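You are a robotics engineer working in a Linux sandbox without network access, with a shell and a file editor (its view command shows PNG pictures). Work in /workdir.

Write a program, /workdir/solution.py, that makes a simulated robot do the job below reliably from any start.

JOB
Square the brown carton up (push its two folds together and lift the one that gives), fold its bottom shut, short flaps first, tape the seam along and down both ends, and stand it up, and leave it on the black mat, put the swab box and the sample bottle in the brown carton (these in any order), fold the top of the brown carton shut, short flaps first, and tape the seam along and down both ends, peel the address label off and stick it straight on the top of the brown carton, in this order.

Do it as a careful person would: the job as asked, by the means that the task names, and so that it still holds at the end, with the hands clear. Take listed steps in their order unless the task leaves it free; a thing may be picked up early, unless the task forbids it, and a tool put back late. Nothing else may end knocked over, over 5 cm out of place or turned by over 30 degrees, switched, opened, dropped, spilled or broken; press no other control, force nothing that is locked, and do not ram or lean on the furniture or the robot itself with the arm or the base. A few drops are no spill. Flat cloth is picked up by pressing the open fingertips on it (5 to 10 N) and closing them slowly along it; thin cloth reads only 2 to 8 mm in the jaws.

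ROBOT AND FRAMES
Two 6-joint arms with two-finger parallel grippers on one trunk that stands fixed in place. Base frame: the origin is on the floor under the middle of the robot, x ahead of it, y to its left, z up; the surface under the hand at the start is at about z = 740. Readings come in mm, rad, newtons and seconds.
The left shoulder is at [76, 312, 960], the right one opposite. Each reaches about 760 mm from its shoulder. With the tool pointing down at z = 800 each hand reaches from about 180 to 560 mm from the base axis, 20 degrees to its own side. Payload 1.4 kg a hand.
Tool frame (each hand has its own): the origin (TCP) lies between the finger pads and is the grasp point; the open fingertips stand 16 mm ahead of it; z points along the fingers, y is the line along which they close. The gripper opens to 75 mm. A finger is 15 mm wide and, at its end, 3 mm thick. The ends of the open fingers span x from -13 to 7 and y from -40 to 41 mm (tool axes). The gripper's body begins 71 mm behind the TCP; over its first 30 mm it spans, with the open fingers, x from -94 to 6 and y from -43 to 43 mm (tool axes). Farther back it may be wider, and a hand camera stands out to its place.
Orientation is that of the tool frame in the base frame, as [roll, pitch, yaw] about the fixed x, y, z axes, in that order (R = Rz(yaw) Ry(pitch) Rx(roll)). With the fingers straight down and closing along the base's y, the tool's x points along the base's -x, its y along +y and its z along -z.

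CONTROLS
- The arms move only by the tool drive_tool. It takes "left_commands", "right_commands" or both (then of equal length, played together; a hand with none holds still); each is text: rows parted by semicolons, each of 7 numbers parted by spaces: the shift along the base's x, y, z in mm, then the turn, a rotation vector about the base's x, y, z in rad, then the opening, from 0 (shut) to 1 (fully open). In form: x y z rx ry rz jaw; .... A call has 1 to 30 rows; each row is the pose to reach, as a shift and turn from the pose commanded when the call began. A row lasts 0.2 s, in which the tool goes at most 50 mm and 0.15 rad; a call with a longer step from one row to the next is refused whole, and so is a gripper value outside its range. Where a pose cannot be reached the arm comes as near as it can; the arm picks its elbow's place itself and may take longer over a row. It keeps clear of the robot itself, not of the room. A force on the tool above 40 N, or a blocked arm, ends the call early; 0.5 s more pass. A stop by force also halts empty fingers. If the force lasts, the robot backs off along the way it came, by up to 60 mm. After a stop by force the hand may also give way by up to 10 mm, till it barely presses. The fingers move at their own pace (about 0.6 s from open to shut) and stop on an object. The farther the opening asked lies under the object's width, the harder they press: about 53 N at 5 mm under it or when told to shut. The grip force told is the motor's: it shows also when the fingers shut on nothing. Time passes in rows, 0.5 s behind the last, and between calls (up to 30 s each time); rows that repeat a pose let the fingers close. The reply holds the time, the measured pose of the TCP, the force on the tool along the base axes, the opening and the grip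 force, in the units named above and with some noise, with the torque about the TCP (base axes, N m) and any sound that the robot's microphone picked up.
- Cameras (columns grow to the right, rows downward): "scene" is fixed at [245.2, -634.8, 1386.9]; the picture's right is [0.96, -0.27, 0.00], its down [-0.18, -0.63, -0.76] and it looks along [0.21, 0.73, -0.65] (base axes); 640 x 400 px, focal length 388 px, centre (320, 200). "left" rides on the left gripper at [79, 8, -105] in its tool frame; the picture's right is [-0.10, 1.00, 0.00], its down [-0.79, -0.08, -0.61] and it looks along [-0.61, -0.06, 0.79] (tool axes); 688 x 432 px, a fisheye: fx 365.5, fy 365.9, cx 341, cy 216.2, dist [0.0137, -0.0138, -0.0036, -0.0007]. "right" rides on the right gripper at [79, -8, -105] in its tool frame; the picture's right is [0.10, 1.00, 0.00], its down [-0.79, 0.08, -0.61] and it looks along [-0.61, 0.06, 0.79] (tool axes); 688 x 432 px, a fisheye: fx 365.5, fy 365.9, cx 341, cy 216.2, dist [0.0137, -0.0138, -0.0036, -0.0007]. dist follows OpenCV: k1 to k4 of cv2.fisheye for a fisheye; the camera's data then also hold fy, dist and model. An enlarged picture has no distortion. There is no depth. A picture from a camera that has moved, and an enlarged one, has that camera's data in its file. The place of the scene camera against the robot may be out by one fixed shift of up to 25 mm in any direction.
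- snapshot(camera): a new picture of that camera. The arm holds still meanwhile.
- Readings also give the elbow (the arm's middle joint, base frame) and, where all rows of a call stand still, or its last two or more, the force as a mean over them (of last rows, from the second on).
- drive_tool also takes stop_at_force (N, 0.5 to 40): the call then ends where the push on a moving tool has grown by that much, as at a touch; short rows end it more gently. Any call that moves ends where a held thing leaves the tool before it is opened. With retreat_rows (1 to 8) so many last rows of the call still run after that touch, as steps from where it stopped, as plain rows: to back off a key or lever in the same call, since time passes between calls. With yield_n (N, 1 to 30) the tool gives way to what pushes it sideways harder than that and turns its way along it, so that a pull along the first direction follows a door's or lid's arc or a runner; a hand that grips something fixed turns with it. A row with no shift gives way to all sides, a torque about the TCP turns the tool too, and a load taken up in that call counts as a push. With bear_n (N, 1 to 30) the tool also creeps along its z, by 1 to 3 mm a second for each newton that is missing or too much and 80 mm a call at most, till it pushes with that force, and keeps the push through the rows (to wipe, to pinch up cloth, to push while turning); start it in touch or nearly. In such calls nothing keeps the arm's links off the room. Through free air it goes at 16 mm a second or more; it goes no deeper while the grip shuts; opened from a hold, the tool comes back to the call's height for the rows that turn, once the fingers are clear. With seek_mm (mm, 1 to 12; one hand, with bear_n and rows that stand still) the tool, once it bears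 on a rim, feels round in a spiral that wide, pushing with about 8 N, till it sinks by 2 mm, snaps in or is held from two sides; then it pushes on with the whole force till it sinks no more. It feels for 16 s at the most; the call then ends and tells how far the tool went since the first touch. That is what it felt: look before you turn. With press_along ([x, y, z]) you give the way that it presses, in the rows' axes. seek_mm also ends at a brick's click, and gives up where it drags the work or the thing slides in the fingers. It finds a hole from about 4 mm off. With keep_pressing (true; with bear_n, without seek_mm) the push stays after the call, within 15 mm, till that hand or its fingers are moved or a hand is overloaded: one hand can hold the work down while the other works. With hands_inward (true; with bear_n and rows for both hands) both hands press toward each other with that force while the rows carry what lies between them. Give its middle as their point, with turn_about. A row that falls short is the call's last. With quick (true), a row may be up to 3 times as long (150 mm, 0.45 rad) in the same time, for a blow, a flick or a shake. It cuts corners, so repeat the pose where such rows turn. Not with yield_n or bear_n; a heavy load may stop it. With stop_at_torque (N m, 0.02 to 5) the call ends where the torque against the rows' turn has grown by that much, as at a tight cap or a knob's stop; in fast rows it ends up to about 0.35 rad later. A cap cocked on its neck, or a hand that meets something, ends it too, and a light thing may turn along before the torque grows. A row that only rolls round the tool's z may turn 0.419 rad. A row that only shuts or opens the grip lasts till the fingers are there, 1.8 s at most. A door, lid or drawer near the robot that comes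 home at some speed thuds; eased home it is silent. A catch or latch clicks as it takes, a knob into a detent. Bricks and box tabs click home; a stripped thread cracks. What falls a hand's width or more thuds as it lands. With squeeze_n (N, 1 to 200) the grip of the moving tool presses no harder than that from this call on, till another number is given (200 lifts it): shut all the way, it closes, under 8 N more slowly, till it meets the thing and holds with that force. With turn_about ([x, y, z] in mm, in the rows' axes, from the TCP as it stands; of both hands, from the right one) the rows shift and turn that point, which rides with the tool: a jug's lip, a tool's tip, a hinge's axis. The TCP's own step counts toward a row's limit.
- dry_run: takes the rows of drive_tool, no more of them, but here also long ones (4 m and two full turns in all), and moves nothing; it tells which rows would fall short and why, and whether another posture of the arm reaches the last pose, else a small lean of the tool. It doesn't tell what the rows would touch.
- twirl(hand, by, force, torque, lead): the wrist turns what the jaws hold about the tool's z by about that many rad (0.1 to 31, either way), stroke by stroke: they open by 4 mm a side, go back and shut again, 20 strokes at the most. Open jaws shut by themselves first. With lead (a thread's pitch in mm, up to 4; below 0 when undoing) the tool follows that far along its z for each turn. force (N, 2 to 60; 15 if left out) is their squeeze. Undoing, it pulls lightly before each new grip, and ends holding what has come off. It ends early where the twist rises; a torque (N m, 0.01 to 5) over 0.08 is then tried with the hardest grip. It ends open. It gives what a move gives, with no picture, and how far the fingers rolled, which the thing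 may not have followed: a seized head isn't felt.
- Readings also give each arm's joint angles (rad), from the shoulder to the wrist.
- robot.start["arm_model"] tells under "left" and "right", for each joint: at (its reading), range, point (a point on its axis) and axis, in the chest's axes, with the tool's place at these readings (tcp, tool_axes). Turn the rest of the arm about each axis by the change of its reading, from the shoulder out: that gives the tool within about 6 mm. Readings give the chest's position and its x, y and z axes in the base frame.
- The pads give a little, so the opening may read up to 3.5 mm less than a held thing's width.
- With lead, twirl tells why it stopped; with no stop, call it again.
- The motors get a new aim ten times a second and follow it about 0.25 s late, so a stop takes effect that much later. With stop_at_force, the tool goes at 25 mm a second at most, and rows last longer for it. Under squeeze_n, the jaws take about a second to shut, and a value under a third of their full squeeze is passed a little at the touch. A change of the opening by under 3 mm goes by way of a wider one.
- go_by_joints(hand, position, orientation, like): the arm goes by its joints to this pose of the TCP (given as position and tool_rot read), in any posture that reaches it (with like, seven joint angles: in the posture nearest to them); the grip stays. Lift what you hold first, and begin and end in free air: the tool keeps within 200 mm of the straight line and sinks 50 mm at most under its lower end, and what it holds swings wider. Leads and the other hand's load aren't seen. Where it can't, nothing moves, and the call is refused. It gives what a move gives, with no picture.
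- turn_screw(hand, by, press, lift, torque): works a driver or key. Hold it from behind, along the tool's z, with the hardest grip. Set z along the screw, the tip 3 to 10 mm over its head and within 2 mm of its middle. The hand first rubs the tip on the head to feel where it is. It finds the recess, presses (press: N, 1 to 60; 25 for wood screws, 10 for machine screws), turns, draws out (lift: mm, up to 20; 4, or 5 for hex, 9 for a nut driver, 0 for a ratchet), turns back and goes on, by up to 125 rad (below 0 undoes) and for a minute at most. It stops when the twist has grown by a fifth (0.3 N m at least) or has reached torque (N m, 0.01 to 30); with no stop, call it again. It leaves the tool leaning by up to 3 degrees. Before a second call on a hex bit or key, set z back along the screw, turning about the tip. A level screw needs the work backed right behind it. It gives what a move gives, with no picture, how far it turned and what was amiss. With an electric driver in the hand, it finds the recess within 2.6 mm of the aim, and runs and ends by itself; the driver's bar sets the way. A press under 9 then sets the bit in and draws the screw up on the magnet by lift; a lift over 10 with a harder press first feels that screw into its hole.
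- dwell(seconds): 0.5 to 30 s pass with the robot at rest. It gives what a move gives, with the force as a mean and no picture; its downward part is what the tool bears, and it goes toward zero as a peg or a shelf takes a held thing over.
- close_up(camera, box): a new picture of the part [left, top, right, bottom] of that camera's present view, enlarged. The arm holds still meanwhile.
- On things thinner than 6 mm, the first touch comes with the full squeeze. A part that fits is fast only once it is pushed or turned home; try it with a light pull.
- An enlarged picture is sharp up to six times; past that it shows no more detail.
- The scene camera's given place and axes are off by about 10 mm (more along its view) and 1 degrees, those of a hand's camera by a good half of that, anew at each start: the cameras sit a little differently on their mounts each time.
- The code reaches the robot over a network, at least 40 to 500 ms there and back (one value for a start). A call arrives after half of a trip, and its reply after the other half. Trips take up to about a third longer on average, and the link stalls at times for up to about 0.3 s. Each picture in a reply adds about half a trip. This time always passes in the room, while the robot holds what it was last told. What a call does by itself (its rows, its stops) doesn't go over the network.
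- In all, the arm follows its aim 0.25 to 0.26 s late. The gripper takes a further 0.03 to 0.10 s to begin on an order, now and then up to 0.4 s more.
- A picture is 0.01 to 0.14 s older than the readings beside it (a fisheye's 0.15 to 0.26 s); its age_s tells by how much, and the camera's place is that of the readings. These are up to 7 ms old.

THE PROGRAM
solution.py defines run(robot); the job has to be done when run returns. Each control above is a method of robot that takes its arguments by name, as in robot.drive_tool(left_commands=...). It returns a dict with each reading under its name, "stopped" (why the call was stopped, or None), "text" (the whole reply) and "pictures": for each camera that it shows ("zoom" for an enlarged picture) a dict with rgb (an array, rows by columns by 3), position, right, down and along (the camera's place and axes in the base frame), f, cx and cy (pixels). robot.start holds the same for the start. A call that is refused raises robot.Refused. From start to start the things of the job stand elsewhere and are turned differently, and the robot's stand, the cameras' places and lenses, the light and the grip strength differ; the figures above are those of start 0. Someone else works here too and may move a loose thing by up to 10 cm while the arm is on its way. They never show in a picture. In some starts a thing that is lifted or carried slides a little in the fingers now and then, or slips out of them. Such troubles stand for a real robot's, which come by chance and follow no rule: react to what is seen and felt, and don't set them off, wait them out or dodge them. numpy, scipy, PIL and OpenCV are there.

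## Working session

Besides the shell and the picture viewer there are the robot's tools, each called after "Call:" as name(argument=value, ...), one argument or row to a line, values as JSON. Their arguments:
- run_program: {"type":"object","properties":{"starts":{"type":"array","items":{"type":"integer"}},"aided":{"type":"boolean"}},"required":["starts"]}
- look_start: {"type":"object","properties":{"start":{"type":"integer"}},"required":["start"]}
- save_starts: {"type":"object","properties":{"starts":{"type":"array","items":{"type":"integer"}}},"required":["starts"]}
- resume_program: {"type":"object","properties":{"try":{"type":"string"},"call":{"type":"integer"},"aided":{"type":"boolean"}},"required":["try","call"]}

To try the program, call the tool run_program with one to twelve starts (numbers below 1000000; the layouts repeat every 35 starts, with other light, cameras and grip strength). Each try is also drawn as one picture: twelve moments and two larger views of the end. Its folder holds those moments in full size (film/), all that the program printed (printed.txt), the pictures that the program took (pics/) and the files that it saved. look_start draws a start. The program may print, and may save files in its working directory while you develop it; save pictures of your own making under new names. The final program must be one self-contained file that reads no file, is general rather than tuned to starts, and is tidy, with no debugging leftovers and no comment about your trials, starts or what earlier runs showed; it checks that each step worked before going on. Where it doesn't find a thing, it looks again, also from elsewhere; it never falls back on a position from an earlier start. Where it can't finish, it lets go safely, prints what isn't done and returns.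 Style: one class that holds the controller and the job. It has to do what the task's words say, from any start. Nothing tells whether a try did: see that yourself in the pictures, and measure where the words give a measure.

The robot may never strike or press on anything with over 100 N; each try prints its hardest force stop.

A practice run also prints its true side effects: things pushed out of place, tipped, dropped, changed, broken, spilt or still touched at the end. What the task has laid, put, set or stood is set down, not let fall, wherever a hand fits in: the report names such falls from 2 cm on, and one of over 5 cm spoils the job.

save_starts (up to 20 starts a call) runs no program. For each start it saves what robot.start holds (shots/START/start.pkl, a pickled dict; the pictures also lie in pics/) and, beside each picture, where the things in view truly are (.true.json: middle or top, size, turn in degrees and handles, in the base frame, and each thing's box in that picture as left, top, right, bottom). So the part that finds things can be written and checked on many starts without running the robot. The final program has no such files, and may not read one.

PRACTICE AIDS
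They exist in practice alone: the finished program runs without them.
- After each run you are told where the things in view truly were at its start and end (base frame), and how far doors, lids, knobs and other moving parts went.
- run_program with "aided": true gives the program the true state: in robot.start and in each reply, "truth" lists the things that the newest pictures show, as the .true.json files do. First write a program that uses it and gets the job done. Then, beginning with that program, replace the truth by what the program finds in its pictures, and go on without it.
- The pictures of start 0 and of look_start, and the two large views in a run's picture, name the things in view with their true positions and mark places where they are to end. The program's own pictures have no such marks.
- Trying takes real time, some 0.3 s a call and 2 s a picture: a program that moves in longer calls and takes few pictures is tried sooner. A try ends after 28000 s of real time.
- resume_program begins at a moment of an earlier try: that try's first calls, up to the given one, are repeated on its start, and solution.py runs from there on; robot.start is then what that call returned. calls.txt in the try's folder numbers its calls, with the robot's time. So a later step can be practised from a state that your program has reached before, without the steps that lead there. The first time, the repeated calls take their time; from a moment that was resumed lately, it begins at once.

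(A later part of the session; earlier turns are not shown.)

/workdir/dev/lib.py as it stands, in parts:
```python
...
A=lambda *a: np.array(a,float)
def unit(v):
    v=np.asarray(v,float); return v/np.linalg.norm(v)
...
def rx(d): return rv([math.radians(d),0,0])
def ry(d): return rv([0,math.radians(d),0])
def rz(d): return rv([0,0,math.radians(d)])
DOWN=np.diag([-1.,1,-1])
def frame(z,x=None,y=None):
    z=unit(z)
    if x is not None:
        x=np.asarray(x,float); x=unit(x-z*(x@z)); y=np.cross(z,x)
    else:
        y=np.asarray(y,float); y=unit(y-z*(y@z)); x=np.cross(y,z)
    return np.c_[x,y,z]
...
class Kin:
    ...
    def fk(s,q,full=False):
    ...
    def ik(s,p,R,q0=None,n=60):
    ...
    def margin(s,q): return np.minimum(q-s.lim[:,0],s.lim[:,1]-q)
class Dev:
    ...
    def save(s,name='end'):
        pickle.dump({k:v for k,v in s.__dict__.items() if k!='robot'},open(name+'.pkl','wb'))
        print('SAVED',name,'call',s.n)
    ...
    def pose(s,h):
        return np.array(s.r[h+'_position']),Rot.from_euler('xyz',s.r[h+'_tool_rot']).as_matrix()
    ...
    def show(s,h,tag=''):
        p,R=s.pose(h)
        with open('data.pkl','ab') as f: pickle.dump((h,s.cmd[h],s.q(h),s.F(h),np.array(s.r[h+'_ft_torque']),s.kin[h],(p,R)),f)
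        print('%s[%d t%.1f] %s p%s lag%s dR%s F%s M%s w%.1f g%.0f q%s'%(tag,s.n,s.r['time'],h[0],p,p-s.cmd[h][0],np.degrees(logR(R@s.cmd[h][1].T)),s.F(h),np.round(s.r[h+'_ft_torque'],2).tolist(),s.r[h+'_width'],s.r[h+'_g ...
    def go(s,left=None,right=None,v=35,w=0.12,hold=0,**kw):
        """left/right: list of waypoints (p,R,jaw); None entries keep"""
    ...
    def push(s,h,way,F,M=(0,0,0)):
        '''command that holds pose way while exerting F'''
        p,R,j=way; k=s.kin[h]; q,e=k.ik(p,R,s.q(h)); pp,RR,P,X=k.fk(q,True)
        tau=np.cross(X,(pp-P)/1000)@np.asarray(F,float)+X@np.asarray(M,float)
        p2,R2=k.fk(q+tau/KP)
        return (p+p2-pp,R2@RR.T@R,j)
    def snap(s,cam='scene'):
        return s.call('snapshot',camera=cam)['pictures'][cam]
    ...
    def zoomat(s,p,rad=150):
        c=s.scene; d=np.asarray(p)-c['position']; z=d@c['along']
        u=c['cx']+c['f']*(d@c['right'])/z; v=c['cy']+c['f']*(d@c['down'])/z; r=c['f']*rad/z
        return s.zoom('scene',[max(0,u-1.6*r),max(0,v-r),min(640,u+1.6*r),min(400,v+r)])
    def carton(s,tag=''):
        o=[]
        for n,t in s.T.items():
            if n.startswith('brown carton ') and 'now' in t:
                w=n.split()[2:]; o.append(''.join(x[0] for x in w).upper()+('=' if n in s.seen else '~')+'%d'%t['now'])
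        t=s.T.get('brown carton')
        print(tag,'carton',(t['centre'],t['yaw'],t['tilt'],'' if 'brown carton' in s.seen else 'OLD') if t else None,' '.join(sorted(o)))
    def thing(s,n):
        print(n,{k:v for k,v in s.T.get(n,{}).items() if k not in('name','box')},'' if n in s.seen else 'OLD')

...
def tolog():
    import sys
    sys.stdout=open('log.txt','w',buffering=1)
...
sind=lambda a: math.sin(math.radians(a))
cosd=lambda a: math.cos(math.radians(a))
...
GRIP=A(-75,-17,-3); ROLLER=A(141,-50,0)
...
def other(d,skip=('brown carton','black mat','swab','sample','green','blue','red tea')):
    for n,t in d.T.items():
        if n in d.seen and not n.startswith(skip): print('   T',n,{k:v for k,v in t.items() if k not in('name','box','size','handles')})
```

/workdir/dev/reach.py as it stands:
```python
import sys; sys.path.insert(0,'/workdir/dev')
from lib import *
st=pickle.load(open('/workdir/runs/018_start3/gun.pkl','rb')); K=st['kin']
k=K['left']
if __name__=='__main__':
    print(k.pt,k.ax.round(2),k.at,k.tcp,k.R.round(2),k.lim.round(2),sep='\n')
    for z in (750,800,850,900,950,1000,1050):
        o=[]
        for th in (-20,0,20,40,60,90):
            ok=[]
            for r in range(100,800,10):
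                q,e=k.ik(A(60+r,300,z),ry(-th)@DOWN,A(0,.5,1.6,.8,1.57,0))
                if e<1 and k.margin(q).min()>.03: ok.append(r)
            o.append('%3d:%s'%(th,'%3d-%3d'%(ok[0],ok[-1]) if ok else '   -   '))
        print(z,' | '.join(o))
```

Call:
resume_program(
  try="runs/018_start3",
  call=44,
  aided=true,
)

```text
start 3: the program ran to its end; ended at 128 s after 13 calls; force stops 0; side effects: lab carton back is still touched; tape gun is still touched; picture: runs/020_start3/film.png
truly, at the start (base frame, mm): brown carton middle [380.0, 70.0, 744.0], turned -90.0 degrees; black mat top [385.0, 0.0, 742.0], turned -90.0 degrees; swab box middle [307.0, 259.0, 760.0], turned 50.0 degrees; brown carton inside top [335.0, 70.0, 815.0], turned -90.0 degrees; sample bottle middle [425.0, 329.0, 777.0], turned 29.0 degrees; address label middle [540.0, 275.0, 815.0], turned -90.0 degrees; brown carton back bottom flap middle [294.0, -70.0, 753.0], turned to 0.0 degrees (shut 90.0, open 0.0); brown carton front bottom flap middle [294.0, 70.0, 744.0], turned to 0.0 degrees (shut 90.0, open 0.0); brown carton right bottom flap middle [298.0, -100.0, 746.0], turned to -0.0 degrees (shut 90.0, open 0.0); brown carton left bottom flap middle [298.0, 100.0, 750.0], turned to 0.0 degrees (shut 90.0, open 0.0); brown carton back wall middle [380.0, -70.0, 753.0], turned to 178.0 degrees (shut 90.0, open 0.0); brown carton right wall middle [380.0, -100.0, 746.0], turned to 2.0 degrees (shut 90.0, open 0.0); brown carton left wall middle [380.0, 100.0, 750.0], turned to 2.0 degrees (shut 90.0, open 0.0); brown carton back top flap middle [466.0, -70.0, 753.0], turned to 0.0 degrees (shut 90.0, open 0.0); brown carton left top flap middle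 [462.0, 100.0, 750.0], turned to 0.0 degrees (shut 90.0, open 0.0); brown carton right top flap middle [462.0, -100.0, 746.0], turned to -0.0 degrees (shut 90.0, open 0.0)
truly, at the end (base frame, mm): brown carton middle [408.0, 113.0, 744.0], turned -101.0 degrees; black mat top [385.0, 0.0, 742.0], turned -90.0 degrees; swab box middle [305.0, 263.0, 760.0], turned 47.0 degrees; sample bottle middle [425.0, 329.0, 777.0], turned 29.0 degrees; address label middle [540.0, 275.0, 815.0], turned -90.0 degrees; brown carton right wall middle [384.0, -14.0, 809.0], turned to 66.6 degrees (shut 90.0, open 0.0); brown carton back wall middle [398.0, 59.0, 876.0], turned to 113.4 degrees (shut 90.0, open 0.0); red tape gun middle [406.0, -221.0, 813.0], turned 101.0 degrees; brown carton right top flap middle [465.0, -29.0, 809.0], turned to 0.3 degrees (shut 90.0, open 0.0); brown carton back top flap middle [483.0, 43.0, 877.0], turned to -1.3 degrees (shut 90.0, open 0.0); brown carton right bottom flap middle [303.0, 1.0, 809.0], turned to 0.0 degrees (shut 90.0, open 0.0); brown carton back bottom flap middle [313.0, 75.0, 876.0], turned to 0.0 degrees (shut 90.0, open 0.0); green tea towel middle [358.0, -476.0, 757.0]; brown carton front top flap middle [493.0, 98.0, 744.0], turned to 0.1 degrees (shut 90.0, open 0.0); brown carton front bottom flap middle [323.0, 129.0, 744.0], turned to 0.2 degrees (shut 90.0, open 0.0); brown carton left wall middle [422.0, 186.0, 811.0], turned to 66.6 degrees (shut 90.0, open 0.0)
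truly, parts that move: brown carton back bottom flap turns from 90 (shut) to 0 (open) degrees: 0 at the start, 0 to 0 on the way, 0 at the end; brown carton front bottom flap turns from 90 (shut) to 0 (open) degrees: 0 at the start, 0 to 0.2 on the way, 0.2 at the end; brown carton right bottom flap turns from 90 (shut) to 0 (open) degrees: -0 at the start, -0 to -0 on the way, 0 at the end; brown carton left bottom flap turns from 90 (shut) to 0 (open) degrees: 0 at the start, 0 to 1.3 on the way, 1.3 at the end; brown carton back wall turns from 90 (shut) to 0 (open) degrees: 178 at the start, 94.9 to 178 on the way, 113.4 at the end; brown carton right wall turns from 90 (shut) to 0 (open) degrees: 2 at the start, 2 to 85.1 on the way, 66.6 at the end; brown carton left wall turns from 90 (shut) to 0 (open) degrees: 2 at the start, 2 to 85.1 on the way, 66.6 at the end; brown carton back top flap turns from 90 (shut) to 0 (open) degrees: 0 at the start, -1.3 to 0 on the way, -1.3 at the end
```

```bash
cd /workdir; W=250 C=3 S=.7 K=5 ./last
```

```text
/workdir/runs/020_start3
 [46] l[397.5 -43.6 886.9] F[-0.8 -3.1 13.6] r[ 341.  -325.4  797.8] F[-0.2  0.8 -5.2]  carton ([380.0, 69.0, 744.0], -90.0, 0, '') BBF=0 BTF=-1 BW=100 FBF=0 FTF=0 LBF~1 LTF~1 LW=79 RBF=0 RTF=0 RW=79
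[346.5 -62.  815.7]
[47 t116.0] r p[ 351.8 -280.5  813.6] lag[ 0.5 -3.   0.7] dR[-1.2 -0.2  0.1] F[-1.7 -0.4 -3.4] M[-0.38, -0.18, 0.04] w22.0 g53 q[0.22, 0.29, 2.21, 0.64, 1.58, -1.53]
[345.9 -44.6 822. ]
[49 t118.5] r p[ 352.7 -262.8  811.5] lag[-1.  -6.6  0. ] dR[-2.   0.2  0.1] F[-2.1 -1.2 -3.4] M[-0.46, -0.13, 0.03] w22.0 g53 q[0.26, 0.3, 2.2, 0.63, 1.54, -1.5]
 carton ([403.0, 90.0, 744.0], -100.0, 0, '') BBF=0 BTF=-1 BW=108 FBF=0 FTF=0 LBF~1 LTF~1 LW=71 RBF=0 RTF=0 RW=71
[361.3 -43.1 822.8]
[51 t120.6] r p[ 367.9 -261.2  811.2] lag[-0.7 -5.  -0.4] dR[-1.7 -0.1  0. ] F[-1.4  0.  -4.4] M[-0.47, -0.17, -0.01] w22.0 g53 q[0.25, 0.34, 2.14, 0.64, 1.54, -1.5]
 carton ([408.0, 100.0, 744.0], -102.0, 0, '') BBF=0 BTF=-1 BW=111 FBF=0 FTF=0 LBF~1 LTF~1 LW=68 RBF=0 RTF=0 RW=68
[389.5 -43.4 821.6]
[52 t122.7] r p[ 396.7 -261.5  810.6] lag[-1.7 -5.5 -1.3] dR[-1.8  0.1  0.2] F[-1.9 -0.4 -3. ] M[-0.43, -0.11, 0.01] w22.0 g53 q[0.23, 0.43, 2.0, 0.69, 1.54, -1.53]
 carton ([410.0, 107.0, 744.0], -102.0, 0, '') BBF=0 BTF=-1 BW=112 FBF=0 FTF=0 LBF~1 LTF~1 LW=67 RBF=0 RTF=0 RW=67
[418.1 -43.3 823. ]
[53 t124.9] r p[ 425.8 -261.4  812.1] lag[-2.4 -5.5 -0.1] dR[-1.8  0.3  0.3] F[-2.7 -0.4 -4. ] M[-0.46, -0.13, 0.04] w22.0 g53 q[0.21, 0.52, 1.86, 0.75, 1.54, -1.55]
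 carton ([408.0, 113.0, 744.0], -101.0, 0, '') BBF=0 BTF=-1 BW=113 FBF=0 FTF=0 LBF~1 LTF~1 LW=66 RBF=0 RTF=0 RW=66
   T address label {'centre': [540.0, 275.0, 815.0], 'yaw': -90.0, 'tilt': 0, 'foot_top_z': [814.0, 816.0]}
   T red tape gun {'centre': [394.0, -191.0, 814.0], 'yaw': 101.0, 'tilt': 3, 'foot_top_z': [778.0, 849.0]}
SAVED rolled call 54
[431.5 -74.9 817.6]
[55 t127.6] r p[ 436.8 -293.3  813.4] lag[ 0.4 -2.7 -0.3] dR[-0.6 -0.3  0.1] F[-1.1 -0.4 -3.6] M[-0.36, -0.18, -0.03] w22.0 g53 q[0.13, 0.54, 1.83, 0.77, 1.57, -1.61]
 carton ([408.0, 113.0, 744.0], -101.0, 0, '') BBF=0 BTF=-1 BW=113 FBF=0 FTF=0 LBF~1 LTF~1 LW=66 RBF=0 RTF=0 RW=66
```

View /workdir/view/a.png

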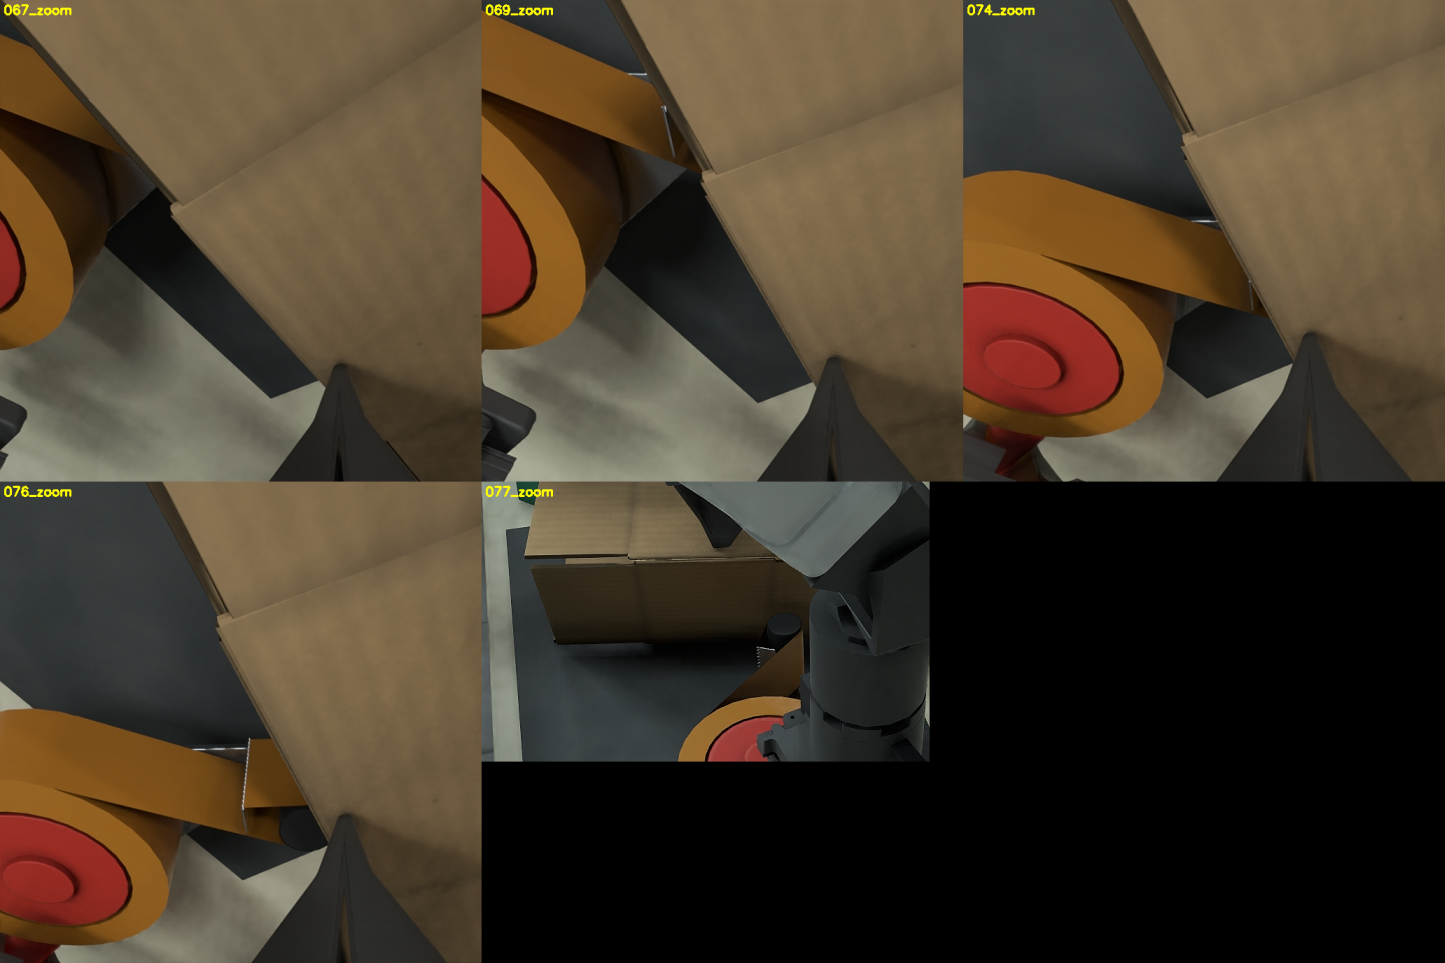

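```bash
cd /workdir; cat > dev/s1.py <<'E'
from reach import *
Z=A(0,0,1)
def Gof(beta,phi):
    T=A(cosd(beta),sind(beta),0); gx=T*cosd(phi)-Z*sind(phi); gy=-T*sind(phi)-Z*cosd(phi)
    return np.c_[gx,gy,np.cross(gx,gy)]
def best(k,p,R,q0=None):
    o=(-9,None)
    for s in ([q0] if q0 is not None else [])+[A(.5,.5,1.6,.8,a,b) for a in(.8,2.3) for b in(-1,1)]:
        q,e=k.ik(p,R,s,40); m=k.margin(q).min() if e<1 else -e/200
        if m>o[0]: o=(m,q)
        if m>0: break
    return o
if __name__=='__main__':
  for C in (A(430,-30,0),):
   for th in (-20,0,20,40,55):
    for beta in range(0,360,20):
        T=A(cosd(beta),sind(beta),0); ms=[];q=None
        for s,z,phi in((-112,800,70),(-112,850,80),(-90,858,100),(90,858,120),(112,850,150),(112,795,150),(112,795,125)):
            G=Gof(beta,phi); p=C+T*s+Z*z+G@(GRIP-ROLLER); R=G@ry(-th)@DOWN
            m,q=best(K['right'],p,R,q); ms.append(m)
        if sorted(ms)[1]>-.1: print(C,th,beta,np.round(ms,2).tolist())
E
cd dev; time python3 s1.py
```

```text
real	0m26.244s
user	0m26.293s
sys	0m0.072s
```

```bash
cd /workdir; cat > dev/s2.py <<'E'
from s1 import *
import itertools
res=[]
for C in (A(380,-100,0),A(480,-100,0),A(430,0,0)):
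  for flip in (0,180):
   for th in (-30,0,30,55):
    for beta in range(0,360,30):
        T=A(cosd(beta),sind(beta),0); ms=[];q=None
        for s,z,phi in((-112,800,60),(0,858,110),(112,795,145)):
            G=Gof(beta,phi); p=C+T*s+Z*z+G@(GRIP-ROLLER); R=G@ry(-th)@rz(flip)@DOWN
            m,q=best(K['right'],p,R,q); ms.append(m)
        res.append((min(ms),C,flip,th,beta,np.round(ms,2).tolist()))
res.sort(key=lambda r:-r[0])
for r in res[:25]: print(r[1:])
print()
for r in [r for r in res if r[2]==0][:14]: print(r[1:])
E
cd dev; time python3 s2.py
```

```text
(array([430.,   0.,   0.]), 180, 0, 120, [0.43, 0.84, 0.61])
(array([ 480., -100.,    0.]), 180, 30, 120, [0.63, 1.24, 0.43])
(array([ 480., -100.,    0.]), 180, 0, 120, [0.56, 0.72, 0.37])
(array([430.,   0.,   0.]), 180, 30, 120, [0.78, 1.0, 0.33])
(array([ 380., -100.,    0.]), 180, 0, 120, [0.38, 0.48, 0.33])
(array([ 380., -100.,    0.]), 180, 30, 120, [0.58, 1.05, 0.29])
(array([ 480., -100.,    0.]), 180, 0, 90, [0.29, 0.75, 0.43])
(array([430.,   0.,   0.]), 180, 0, 150, [0.53, 0.72, 0.16])
(array([ 380., -100.,    0.]), 180, 0, 90, [0.03, 0.51, 0.27])
(array([ 380., -100.,    0.]), 180, 30, 150, [-0.03, 0.92, 0.45])
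(array([ 480., -100.,    0.]), 180, 0, 150, [0.36, 0.72, -0.03])
(array([ 380., -100.,    0.]), 180, 0, 150, [0.33, 0.43, -0.06])
(array([430.,   0.,   0.]), 180, 30, 150, [-0.12, 1.23, 0.61])
(array([430.,   0.,   0.]), 180, 0, 90, [0.16, 0.49, -0.14])
(array([ 380., -100.,    0.]), 180, 0, 60, [-0.14, 0.0, -0.14])
(array([ 480., -100.,    0.]), 180, 55, 120, [-0.15, 0.45, -0.13])
(array([ 380., -100.,    0.]), 180, 55, 120, [0.3, 0.47, -0.18])
(array([430.,   0.,   0.]), 180, 0, 180, [-0.22, 0.38, -0.13])
(array([ 380., -100.,    0.]), 180, 30, 90, [0.53, 0.6, -0.28])
(array([ 480., -100.,    0.]), 180, 30, 90, [0.83, 0.73, -0.32])
(array([430.,   0.,   0.]), 0, 0, 60, [-0.14, -0.12, -0.35])
(array([ 380., -100.,    0.]), 180, 55, 150, [-0.35, 0.66, 0.45])
(array([ 480., -100.,    0.]), 180, 30, 150, [-0.36, 1.18, 0.53])
(array([ 380., -100.,    0.]), 0, 0, 60, [-0.37, -0.32, -0.04])
(array([ 480., -100.,    0.]), 180, 0, 60, [-0.1, 0.19, -0.38])

(array([430.,   0.,   0.]), 0, 0, 60, [-0.14, -0.12, -0.35])
(array([ 380., -100.,    0.]), 0, 0, 60, [-0.37, -0.32, -0.04])
(array([ 480., -100.,    0.]), 0, 30, 150, [-0.48, -0.4, -0.27])
(array([ 380., -100.,    0.]), 0, 30, 150, [-0.29, -0.48, -0.56])
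(array([ 480., -100.,    0.]), 0, 0, 180, [-0.5, -0.57, -0.45])
(array([430.,   0.,   0.]), 0, 30, 180, [-0.6, -0.09, -0.16])
(array([ 380., -100.,    0.]), 0, 55, 150, [-0.29, -0.52, -0.63])
(array([ 480., -100.,    0.]), 0, 30, 180, [-0.69, 0.31, -0.3])
(array([430.,   0.,   0.]), 0, 30, 150, [-0.69, -0.6, -0.4])
(array([ 380., -100.,    0.]), 0, 30, 60, [0.07, -0.11, -0.7])
(array([ 480., -100.,    0.]), 0, 0, 60, [-0.51, -0.72, -0.13])
(array([430.,   0.,   0.]), 0, 55, 180, [-0.73, -0.05, -0.35])
(array([430.,   0.,   0.]), 0, 0, 180, [-0.55, -0.74, -0.73])
(array([ 480., -100.,    0.]), 0, 0, 150, [-0.57, -0.75, -0.74])
real	0m35.008s
user	0m35.092s
sys	0m0.068s
```

```bash
cd /workdir
cat >> dev/lib.py <<'E'
Z=A(0,0,1)
def Gof(beta,phi):
    T=A(cosd(beta),sind(beta),0); gx=T*cosd(phi)-Z*sind(phi); gy=-T*sind(phi)-Z*cosd(phi)
    return np.c_[gx,gy,np.cross(gx,gy)]
GRIP2=A(-52,-17,-3); FL=rz(180)@DOWN; COM=A(10,-5,0)
def gun2(d,P,G,F=(0,0,0),h='right'):
    F=np.asarray(F,float); W=A(0,0,4.3)
    return d.push(h,(np.asarray(P,float)+G@(GRIP2-ROLLER),G@FL,0),W+F,np.cross(G@(ROLLER-GRIP2)/1000,F)+np.cross(G@(COM-GRIP2)/1000,W))
def roller2(d,h='right'):
    p,R=d.pose(h); G=R@FL.T; return p-G@(GRIP2-ROLLER)
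def lookat(d,h,target,pos,up=None):
    """tool pose whose camera sits at pos and looks at target, best joint margin"""
    s=1 if h=='left' else -1
    C=np.c_[A(-.1*s,1,0),A(-.79,-.08*s,-.61),A(-.61,-.06*s,.79)]; C=Rot.from_matrix(C).as_matrix()
    a=unit(np.asarray(target,float)-pos); best=None; k=d.kin[h]
    for pitch in (8,20):
      for roll in range(0,360,20):
        W=frame(a,x=np.cross(a,A(.01,.02,1)))@rz(roll)@rx(-pitch); R=W@C.T; p=np.asarray(pos,float)-R@A(79,8*s,-105)
        q,e=k.ik(p,R,d.q(h),30); m=k.margin(q).min()-.15*np.abs(q-d.q(h)).max() if e<1 else -9
        if best is None or m>best[0]: best=(m,p,R)
    return best[1],best[2],None
E
cat > solution.py <<'E'
import sys; sys.path.insert(0,'/workdir/dev')
from lib import *
def run(robot):
    tolog()
    d=Dev(robot)
    G=rz(10); C=A(414,-296,769)
    p=C+G@A(-75,-17,-3); R=G@DOWN
    d.go(right=[(p+A(0,0,160),R,.7),(p+A(0,0,40),R,.7)])
    d.go(right=(p,R,.7),v=15,hold=2); d.go(right=(p,R,0),hold=6)
    G=rz(72); C=A(440,-300,769); p2=C+G@A(-75,-17,-3); R2=G@DOWN
    d.go(right=[(p+A(0,0,70),R,0),(p2+A(0,0,70),R2,0),(p2+A(0,0,15),R2,0)])
    d.go(right=(p2,R2,0),v=5,hold=2); d.go(right=(p2,R2,.7),hold=3); d.thing('red tape gun')
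    p3=C+G@GRIP2; R3=G@FL
    d.go(right=[(p2+A(0,0,110),R2,.7),(p2+A(0,0,110),DOWN,.7),(p3+A(0,0,110),R3,.7),(p3+A(0,0,40),R3,.7)]); d.snap('right')
    d.go(right=(p3,R3,.7),v=15,hold=2); d.go(right=(p3,R3,0),hold=6); d.show('right'); d.thing('red tape gun')
    d.go(right=(p3+A(0,0,60),R3,0),v=15,hold=2); d.show('right'); d.thing('red tape gun')
    d.save('flip')
    k=d.kin['right']; tgt=gun2(d,(440,-90,830),Gof(120,120)); q1,e=k.ik(tgt[0],tgt[1],A(.5,.5,1.6,-.8,1.5,0)); print(q1,e)
    d.go(right=(p3+A(0,0,170),R3,0)); q0=d.q('right')
    way=[k.fk(q0+(q1-q0)*f)+(0,) for f in np.linspace(0,1,9)[1:]]
    for w in way: print(w[0],w[0]-(w[1]@FL.T)@(GRIP2-ROLLER))
    d.go(right=way,hold=2); d.show('right'); d.thing('red tape gun'); print(roller2(d))
    d.zoomat((440,-90,900),180)
    d.save('hang')
E
```

```text
(no output)
```

Call:
run_program(
  starts=[3],
  aided=true,
)

```text
start 3: the program ran to its end; ended at 39 s after 16 calls; force stops 0; side effects: tape gun is still touched; picture: runs/021_start3/film.png
truly, at the start (base frame, mm): brown carton middle [380.0, 70.0, 744.0], turned -90.0 degrees; black mat top [385.0, 0.0, 742.0], turned -90.0 degrees; swab box middle [307.0, 259.0, 760.0], turned 50.0 degrees; brown carton inside top [335.0, 70.0, 815.0], turned -90.0 degrees; sample bottle middle [425.0, 329.0, 777.0], turned 29.0 degrees; address label middle [540.0, 275.0, 815.0], turned -90.0 degrees; brown carton back bottom flap middle [294.0, -70.0, 753.0], turned to 0.0 degrees (shut 90.0, open 0.0); brown carton front bottom flap middle [294.0, 70.0, 744.0], turned to 0.0 degrees (shut 90.0, open 0.0); brown carton right bottom flap middle [298.0, -100.0, 746.0], turned to -0.0 degrees (shut 90.0, open 0.0); brown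 carton left bottom flap middle [298.0, 100.0, 750.0], turned to 0.0 degrees (shut 90.0, open 0.0); brown carton back wall middle [380.0, -70.0, 753.0], turned to 178.0 degrees (shut 90.0, open 0.0); brown carton right wall middle [380.0, -100.0, 746.0], turned to 2.0 degrees (shut 90.0, open 0.0); brown carton left wall middle [380.0, 100.0, 750.0], turned to 2.0 degrees (shut 90.0, open 0.0); brown carton back top flap middle [466.0, -70.0, 753.0], turned to 0.0 degrees (shut 90.0, open 0.0); brown carton left top flap middle [462.0, 100.0, 750.0], turned to 0.0 degrees (shut 90.0, open 0.0); brown carton right top flap middle [462.0, -100.0, 746.0], turned to -0.0 degrees (shut 90.0, open 0.0)
truly, at the end (base frame, mm): brown carton middle [380.0, 70.0, 744.0], turned -90.0 degrees; black mat top [385.0, 0.0, 742.0], turned -90.0 degrees; swab box middle [307.0, 259.0, 760.0], turned 50.0 degrees; brown carton inside top [335.0, 70.0, 815.0], turned -90.0 degrees; sample bottle middle [425.0, 329.0, 777.0], turned 29.0 degrees; address label middle [540.0, 275.0, 815.0], turned -90.0 degrees; red tape gun middle [423.0, -69.0, 977.0], turned -61.0 degrees; brown carton left bottom flap middle [298.0, 100.0, 750.0], turned to 0.0 degrees (shut 90.0, open 0.0); brown carton back wall middle [380.0, -70.0, 753.0], turned to 178.0 degrees (shut 90.0, open 0.0); brown carton left wall middle [380.0, 100.0, 750.0], turned to 2.0 degrees (shut 90.0, open 0.0); brown carton back top flap middle [466.0, -70.0, 753.0], turned to 0.0 degrees (shut 90.0, open 0.0); brown carton right wall middle [380.0, -100.0, 746.0], turned to 2.0 degrees (shut 90.0, open 0.0); brown carton front bottom flap middle [294.0, 70.0, 744.0], turned to -0.0 degrees (shut 90.0, open 0.0); brown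 carton right top flap middle [462.0, -100.0, 746.0], turned to 0.0 degrees (shut 90.0, open 0.0); brown carton back bottom flap middle [294.0, -70.0, 753.0], turned to 0.0 degrees (shut 90.0, open 0.0); brown carton front top flap middle [466.0, 70.0, 744.0], turned to -0.0 degrees (shut 90.0, open 0.0)
truly, parts that move: brown carton back bottom flap turns from 90 (shut) to 0 (open) degrees: 0 at the start, 0 to 0 on the way, 0 at the end; brown carton front bottom flap turns from 90 (shut) to 0 (open) degrees: 0 at the start, 0 to 0 on the way, -0 at the end; brown carton right bottom flap turns from 90 (shut) to 0 (open) degrees: -0 at the start, -0 to -0 on the way, 0 at the end; brown carton left bottom flap turns from 90 (shut) to 0 (open) degrees: 0 at the start, 0 to 0 on the way, 0 at the end; brown carton back wall turns from 90 (shut) to 0 (open) degrees: 178 at the start, 178 to 178 on the way, 178 at the end; brown carton right wall turns from 90 (shut) to 0 (open) degrees: 2 at the start, 2 to 2 on the way, 2 at the end; brown carton left wall turns from 90 (shut) to 0 (open) degrees: 2 at the start, 2 to 2 on the way, 2 at the end; brown carton back top flap turns from 90 (shut) to 0 (open) degrees: 0 at the start, 0 to 0 on the way, 0 at the end
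```

```bash
cd /workdir; W=250 C=3 S=1 K=2 ./last
```

```text
/workdir/runs/021_start3
red tape gun {'centre': [444.0, -297.0, 770.0], 'size': [307.0, 125.0, 58.0], 'yaw': 73.0, 'tilt': 1, 'foot_top_z': [738.0, 801.0], 'handles': [[433.0, -391.0, 768.0]]} 
[11 t27.1] r p[ 440.8 -355.   767.9] lag[ 0.7 -0.3  1.9] dR[ 0.  -0.3  0.1] F[ 2.2 -1.   2.3] M[-0.13, 0.22, 0.03] w21.9 g53 q[-0.26, 0.67, 1.83, 0.64, 1.57, 1.62]
red tape gun {'centre': [441.0, -295.0, 770.0], 'size': [307.0, 125.0, 58.0], 'yaw': 72.0, 'tilt': 1, 'foot_top_z': [738.0, 802.0], 'handles': [[429.0, -390.0, 769.0]]} 
[12 t29.1] r p[ 437.3 -359.1  821.5] lag[-2.8 -4.4 -4.5] dR[-1.5  0.7  0.1] F[ 0.5 -0.7 -5.5] M[-0.3, 0.04, 0.01] w21.8 g53 q[-0.26, 0.55, 1.77, 0.83, 1.6, 1.62]
red tape gun {'centre': [437.0, -300.0, 820.0], 'size': [307.0, 125.0, 58.0], 'yaw': 73.0, 'tilt': 2, 'foot_top_z': [785.0, 854.0], 'handles': [[425.0, -394.0, 823.0]]} 
SAVED flip call 12
[ 0.8  0.   2.5 -1.1  1.9 -0.6] 0.09042931917803593
[ 463.6 -317.4  919.1] [ 480.2 -122.6  908.2]
[ 483.4 -272.7  912.4] [430.3 -88.  874.3]
[ 496.3 -225.9  912.7] [394.4 -77.9 834.9]
[ 501.1 -178.2  921.1] [380.9 -82.2 800. ]
[ 496.2 -131.3  938.1] [389.5 -90.  779.2]
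[479.8 -88.1 963.5] [412.4 -93.5 779.8]
[451.1 -52.6 996. ] [437.9 -90.4 804.4]
[ 410.9  -28.9 1033.3] [454.7 -84.7 850.7]
[15 t38.5] r p[ 408.4  -29.3 1013.6] lag[ -2.5  -0.4 -19.7] dR[-1.5  4.   0.1] F[ 0.7  1.2 -4.4] M[0.21, 0.11, 0.04] w21.8 g53 q[0.82, 0.02, 2.54, -0.99, 1.87, -0.52]
red tape gun {'centre': [423.0, -69.0, 977.0], 'size': [307.0, 125.0, 58.0], 'yaw': -61.0, 'tilt': 90, 'foot_top_z': [813.0, 1141.0], 'handles': [[393.0, -14.0, 1048.0]]} 
[439.4 -89.9 830. ]
SAVED hang call 16
```

View /workdir/view/a.png

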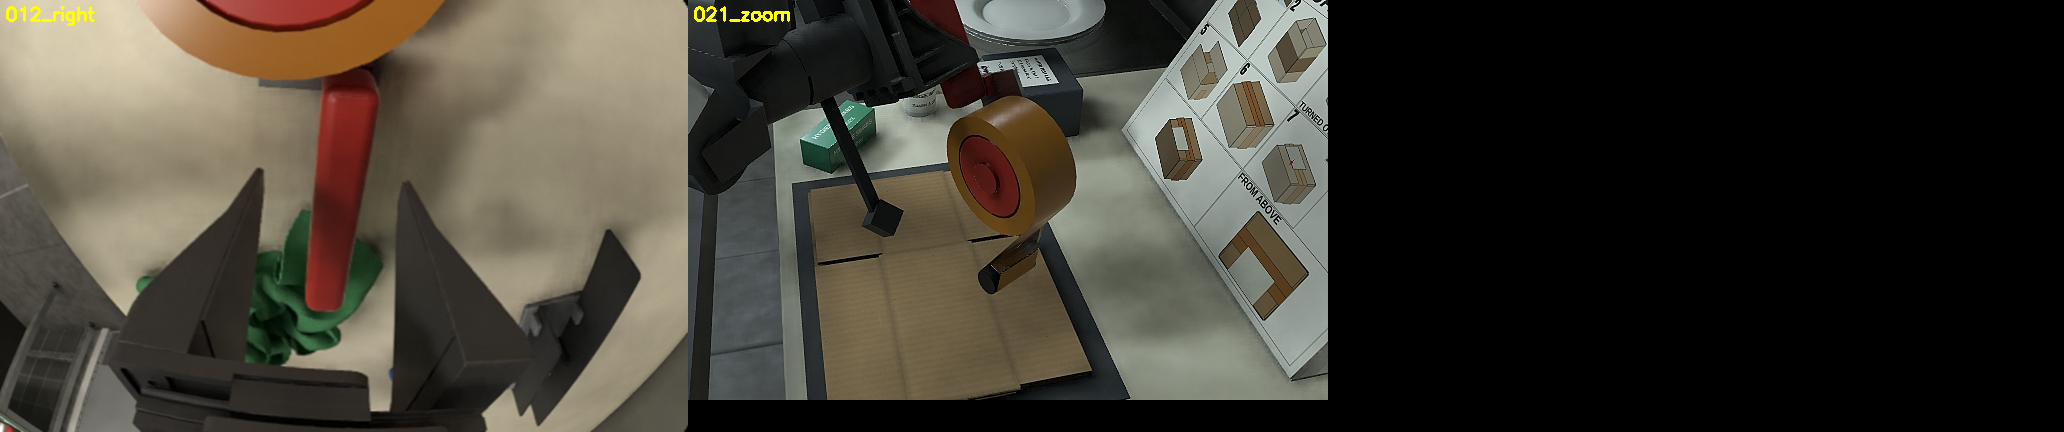

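```bash
cd /workdir; cat > solution.py <<'E'
import sys; sys.path.insert(0,'/workdir/dev')
from lib import *
def run(robot):
    tolog()
    d=Dev(robot,'/workdir/runs/021_start3/hang.pkl')
    T=A(cosd(120),sind(120),0); P=A(450,-100,766)
    def mv(s,z,phi,F,Ft=0,**k):
        d.go(right=gun2(d,P+T*s+Z*z,Gof(120,phi),-Z*F+T*Ft),hold=2,**k); r=roller2(d)-P; print('s %.1f z %.1f'%(r@T,r[2]),'F along %.1f up %.1f'%(d.F('right')@T,d.F('right')[2]),end=' '); d.carton()
    mv(0,10,110,0); mv(0,0,110,8,v=5); d.zoomat(P+T*20,60)
    for s in (15,30,60): mv(s,0,110,8,v=5)
    d.zoomat(P+T*20,60); other(d)
    mv(100,0,110,8,v=8); d.zoomat(P+T*50,80); d.save('laid')
    mv(110,25,110,0,v=5); d.zoomat(P+T*50,80); other(d)
E
```

```text
(no output)
```

Call:
resume_program(
  try="runs/021_start3",
  call=16,
  aided=true,
)

```text
start 3: the program ran to its end; ended at 56 s after 11 calls; force stops 0; side effects: tape gun is still touched; picture: runs/022_start3/film.png
truly, at the start (base frame, mm): brown carton middle [380.0, 70.0, 744.0], turned -90.0 degrees; black mat top [385.0, 0.0, 742.0], turned -90.0 degrees; swab box middle [307.0, 259.0, 760.0], turned 50.0 degrees; brown carton inside top [335.0, 70.0, 815.0], turned -90.0 degrees; sample bottle middle [425.0, 329.0, 777.0], turned 29.0 degrees; address label middle [540.0, 275.0, 815.0], turned -90.0 degrees; brown carton back bottom flap middle [294.0, -70.0, 753.0], turned to 0.0 degrees (shut 90.0, open 0.0); brown carton front bottom flap middle [294.0, 70.0, 744.0], turned to 0.0 degrees (shut 90.0, open 0.0); brown carton right bottom flap middle [298.0, -100.0, 746.0], turned to -0.0 degrees (shut 90.0, open 0.0); brown carton left bottom flap middle [298.0, 100.0, 750.0], turned to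 0.0 degrees (shut 90.0, open 0.0); brown carton back wall middle [380.0, -70.0, 753.0], turned to 178.0 degrees (shut 90.0, open 0.0); brown carton right wall middle [380.0, -100.0, 746.0], turned to 2.0 degrees (shut 90.0, open 0.0); brown carton left wall middle [380.0, 100.0, 750.0], turned to 2.0 degrees (shut 90.0, open 0.0); brown carton back top flap middle [466.0, -70.0, 753.0], turned to 0.0 degrees (shut 90.0, open 0.0); brown carton left top flap middle [462.0, 100.0, 750.0], turned to 0.0 degrees (shut 90.0, open 0.0); brown carton right top flap middle [462.0, -100.0, 746.0], turned to -0.0 degrees (shut 90.0, open 0.0)
truly, at the end (base frame, mm): brown carton middle [380.0, 70.0, 744.0], turned -90.0 degrees; black mat top [385.0, 0.0, 742.0], turned -90.0 degrees; swab box middle [307.0, 259.0, 760.0], turned 50.0 degrees; brown carton inside top [335.0, 70.0, 815.0], turned -90.0 degrees; sample bottle middle [425.0, 329.0, 777.0], turned 29.0 degrees; address label middle [540.0, 275.0, 815.0], turned -90.0 degrees; red tape gun middle [390.0, -6.0, 940.0], turned -64.0 degrees; brown carton left wall middle [380.0, 100.0, 750.0], turned to 2.0 degrees (shut 90.0, open 0.0); brown carton back wall middle [380.0, -70.0, 753.0], turned to 178.0 degrees (shut 90.0, open 0.0); brown carton left bottom flap middle [298.0, 100.0, 750.0], turned to 0.0 degrees (shut 90.0, open 0.0); brown carton front bottom flap middle [294.0, 70.0, 744.0], turned to -0.0 degrees (shut 90.0, open 0.0); brown carton left top flap middle [462.0, 100.0, 750.0], turned to 0.0 degrees (shut 90.0, open 0.0); brown carton front top flap middle [466.0, 70.0, 744.0], turned to 0.1 degrees (shut 90.0, open 0.0); brown carton back bottom flap middle [294.0, -70.0, 753.0], turned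 to 0.0 degrees (shut 90.0, open 0.0); brown carton back top flap middle [466.0, -70.0, 752.0], turned to 0.4 degrees (shut 90.0, open 0.0); brown carton right wall middle [380.0, -100.0, 746.0], turned to 2.0 degrees (shut 90.0, open 0.0)
truly, parts that move: brown carton back bottom flap turns from 90 (shut) to 0 (open) degrees: 0 at the start, 0 to 0 on the way, 0 at the end; brown carton front bottom flap turns from 90 (shut) to 0 (open) degrees: 0 at the start, 0 to 0 on the way, -0 at the end; brown carton right bottom flap turns from 90 (shut) to 0 (open) degrees: -0 at the start, -0 to -0 on the way, 0 at the end; brown carton left bottom flap turns from 90 (shut) to 0 (open) degrees: 0 at the start, 0 to 0 on the way, 0 at the end; brown carton back wall turns from 90 (shut) to 0 (open) degrees: 178 at the start, 178 to 178 on the way, 178 at the end; brown carton right wall turns from 90 (shut) to 0 (open) degrees: 2 at the start, 2 to 2 on the way, 2 at the end; brown carton left wall turns from 90 (shut) to 0 (open) degrees: 2 at the start, 2 to 2 on the way, 2 at the end; brown carton back top flap turns from 90 (shut) to 0 (open) degrees: 0 at the start, 0 to 0.4 on the way, 0.4 at the end
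```

```bash
cd /workdir; W=150 C=2 S=1 K=4 ./last
```

```text
/workdir/runs/022_start3
s -1.0 z 12.8 F along 0.3 up -3.3  carton ([380.0, 70.0, 744.0], -90.0, 0, '') BBF=0 BTF=0 BW=178 FBF~0 FTF=0 LBF=0 LTF~0 LW=2 RBF=0 RTF=0 RW=2
s 1.7 z -4.1 F along -0.6 up 2.2  carton ([380.0, 70.0, 747.0], -90.0, 2, '') BBF=0 BTF=0 BW=178 FBF~0 FTF=0 LBF=0 LTF~0 LW=2 RBF=0 RTF=0 RW=2
s 10.6 z -3.9 F along -1.7 up 3.2  carton ([380.0, 70.0, 747.0], -90.0, 2, '') BBF=0 BTF=0 BW=178 FBF~0 FTF=0 LBF=0 LTF=0 LW~2 RBF=0 RTF=0 RW=2
s 26.2 z -3.1 F along -1.5 up 2.7  carton ([380.0, 70.0, 747.0], -90.0, 2, '') BBF=0 BTF=0 BW=178 FBF~0 FTF=0 LBF~0 LTF=0 LW=2 RBF=0 RTF=0 RW=2
s 54.5 z -1.9 F along -2.3 up 4.7  carton ([380.0, 70.0, 747.0], -90.0, 2, '') BBF=0 BTF=0 BW=178 FBF~0 FTF=0 LBF~0 LTF=0 LW=2 RBF=0 RTF=0 RW=2
   T address label {'centre': [540.0, 275.0, 815.0], 'yaw': -90.0, 'tilt': 0, 'foot_top_z': [814.0, 816.0]}
   T red tape gun {'centre': [417.0, -55.0, 916.0], 'yaw': -65.0, 'tilt': 89, 'foot_top_z': [749.0, 1082.0]}
s 95.5 z -0.4 F along -1.6 up 3.8  carton ([380.0, 70.0, 744.0], -90.0, 0, '') BBF=0 BTF=0 BW=178 FBF=0 FTF=0 LBF=0 LTF=0 LW=2 RBF~0 RTF~0 RW=2
SAVED laid call 25
s 111.1 z 25.8 F along -0.4 up -4.6  carton ([380.0, 70.0, 744.0], -90.0, 0, '') BBF=0 BTF=0 BW=178 FBF=0 FTF=0 LBF=0 LTF=0 LW=2 RBF~0 RTF~0 RW=2
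   T address label {'centre': [540.0, 275.0, 815.0], 'yaw': -90.0, 'tilt': 0, 'foot_top_z': [814.0, 816.0]}
   T red tape gun {'centre': [390.0, -6.0, 940.0], 'yaw': -64.0, 'tilt': 89, 'foot_top_z': [774.0, 1106.0]}
```

View /workdir/view/a.png

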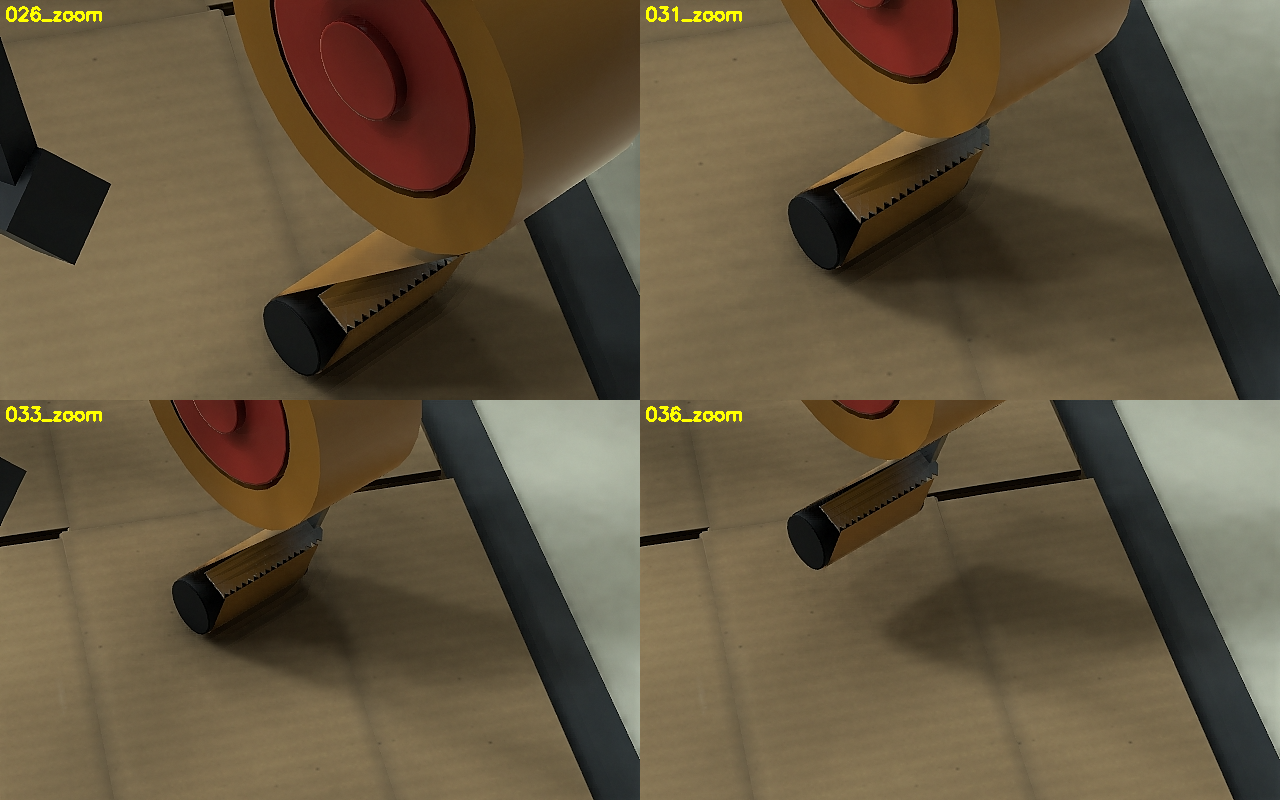

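```bash
cd /workdir; cat > solution.py <<'E'
import sys; sys.path.insert(0,'/workdir/dev')
from lib import *
def run(robot):
    tolog()
    d=Dev(robot,'/workdir/runs/021_start3/hang.pkl')
    B=110
    T=A(cosd(B),sind(B),0); P=A(400,-20,765)
    def mv(s,z,phi,F,Ft=0,**k):
        d.go(right=gun2(d,P+T*s+Z*z,Gof(B,phi),-Z*F+T*Ft),hold=2,**k); r=roller2(d)-P; print(phi,F,'s %.1f z %.1f'%(r@T,r[2]),'F along %.1f up %.1f'%(d.F('right')@T,d.F('right')[2]),d.q('right'))
    for phi,F in((150,12),(120,22),(85,12),(68,12),(54,12)):
        mv(0,40,phi,0); mv(0,8,phi,0); mv(0,0,phi,F,v=5)
        mv(35,0,phi,F,1,v=6); mv(45,12,phi,0,v=6); d.zoomat(P+T*20,60)
    other(d)
E
```

```text
(no output)
```

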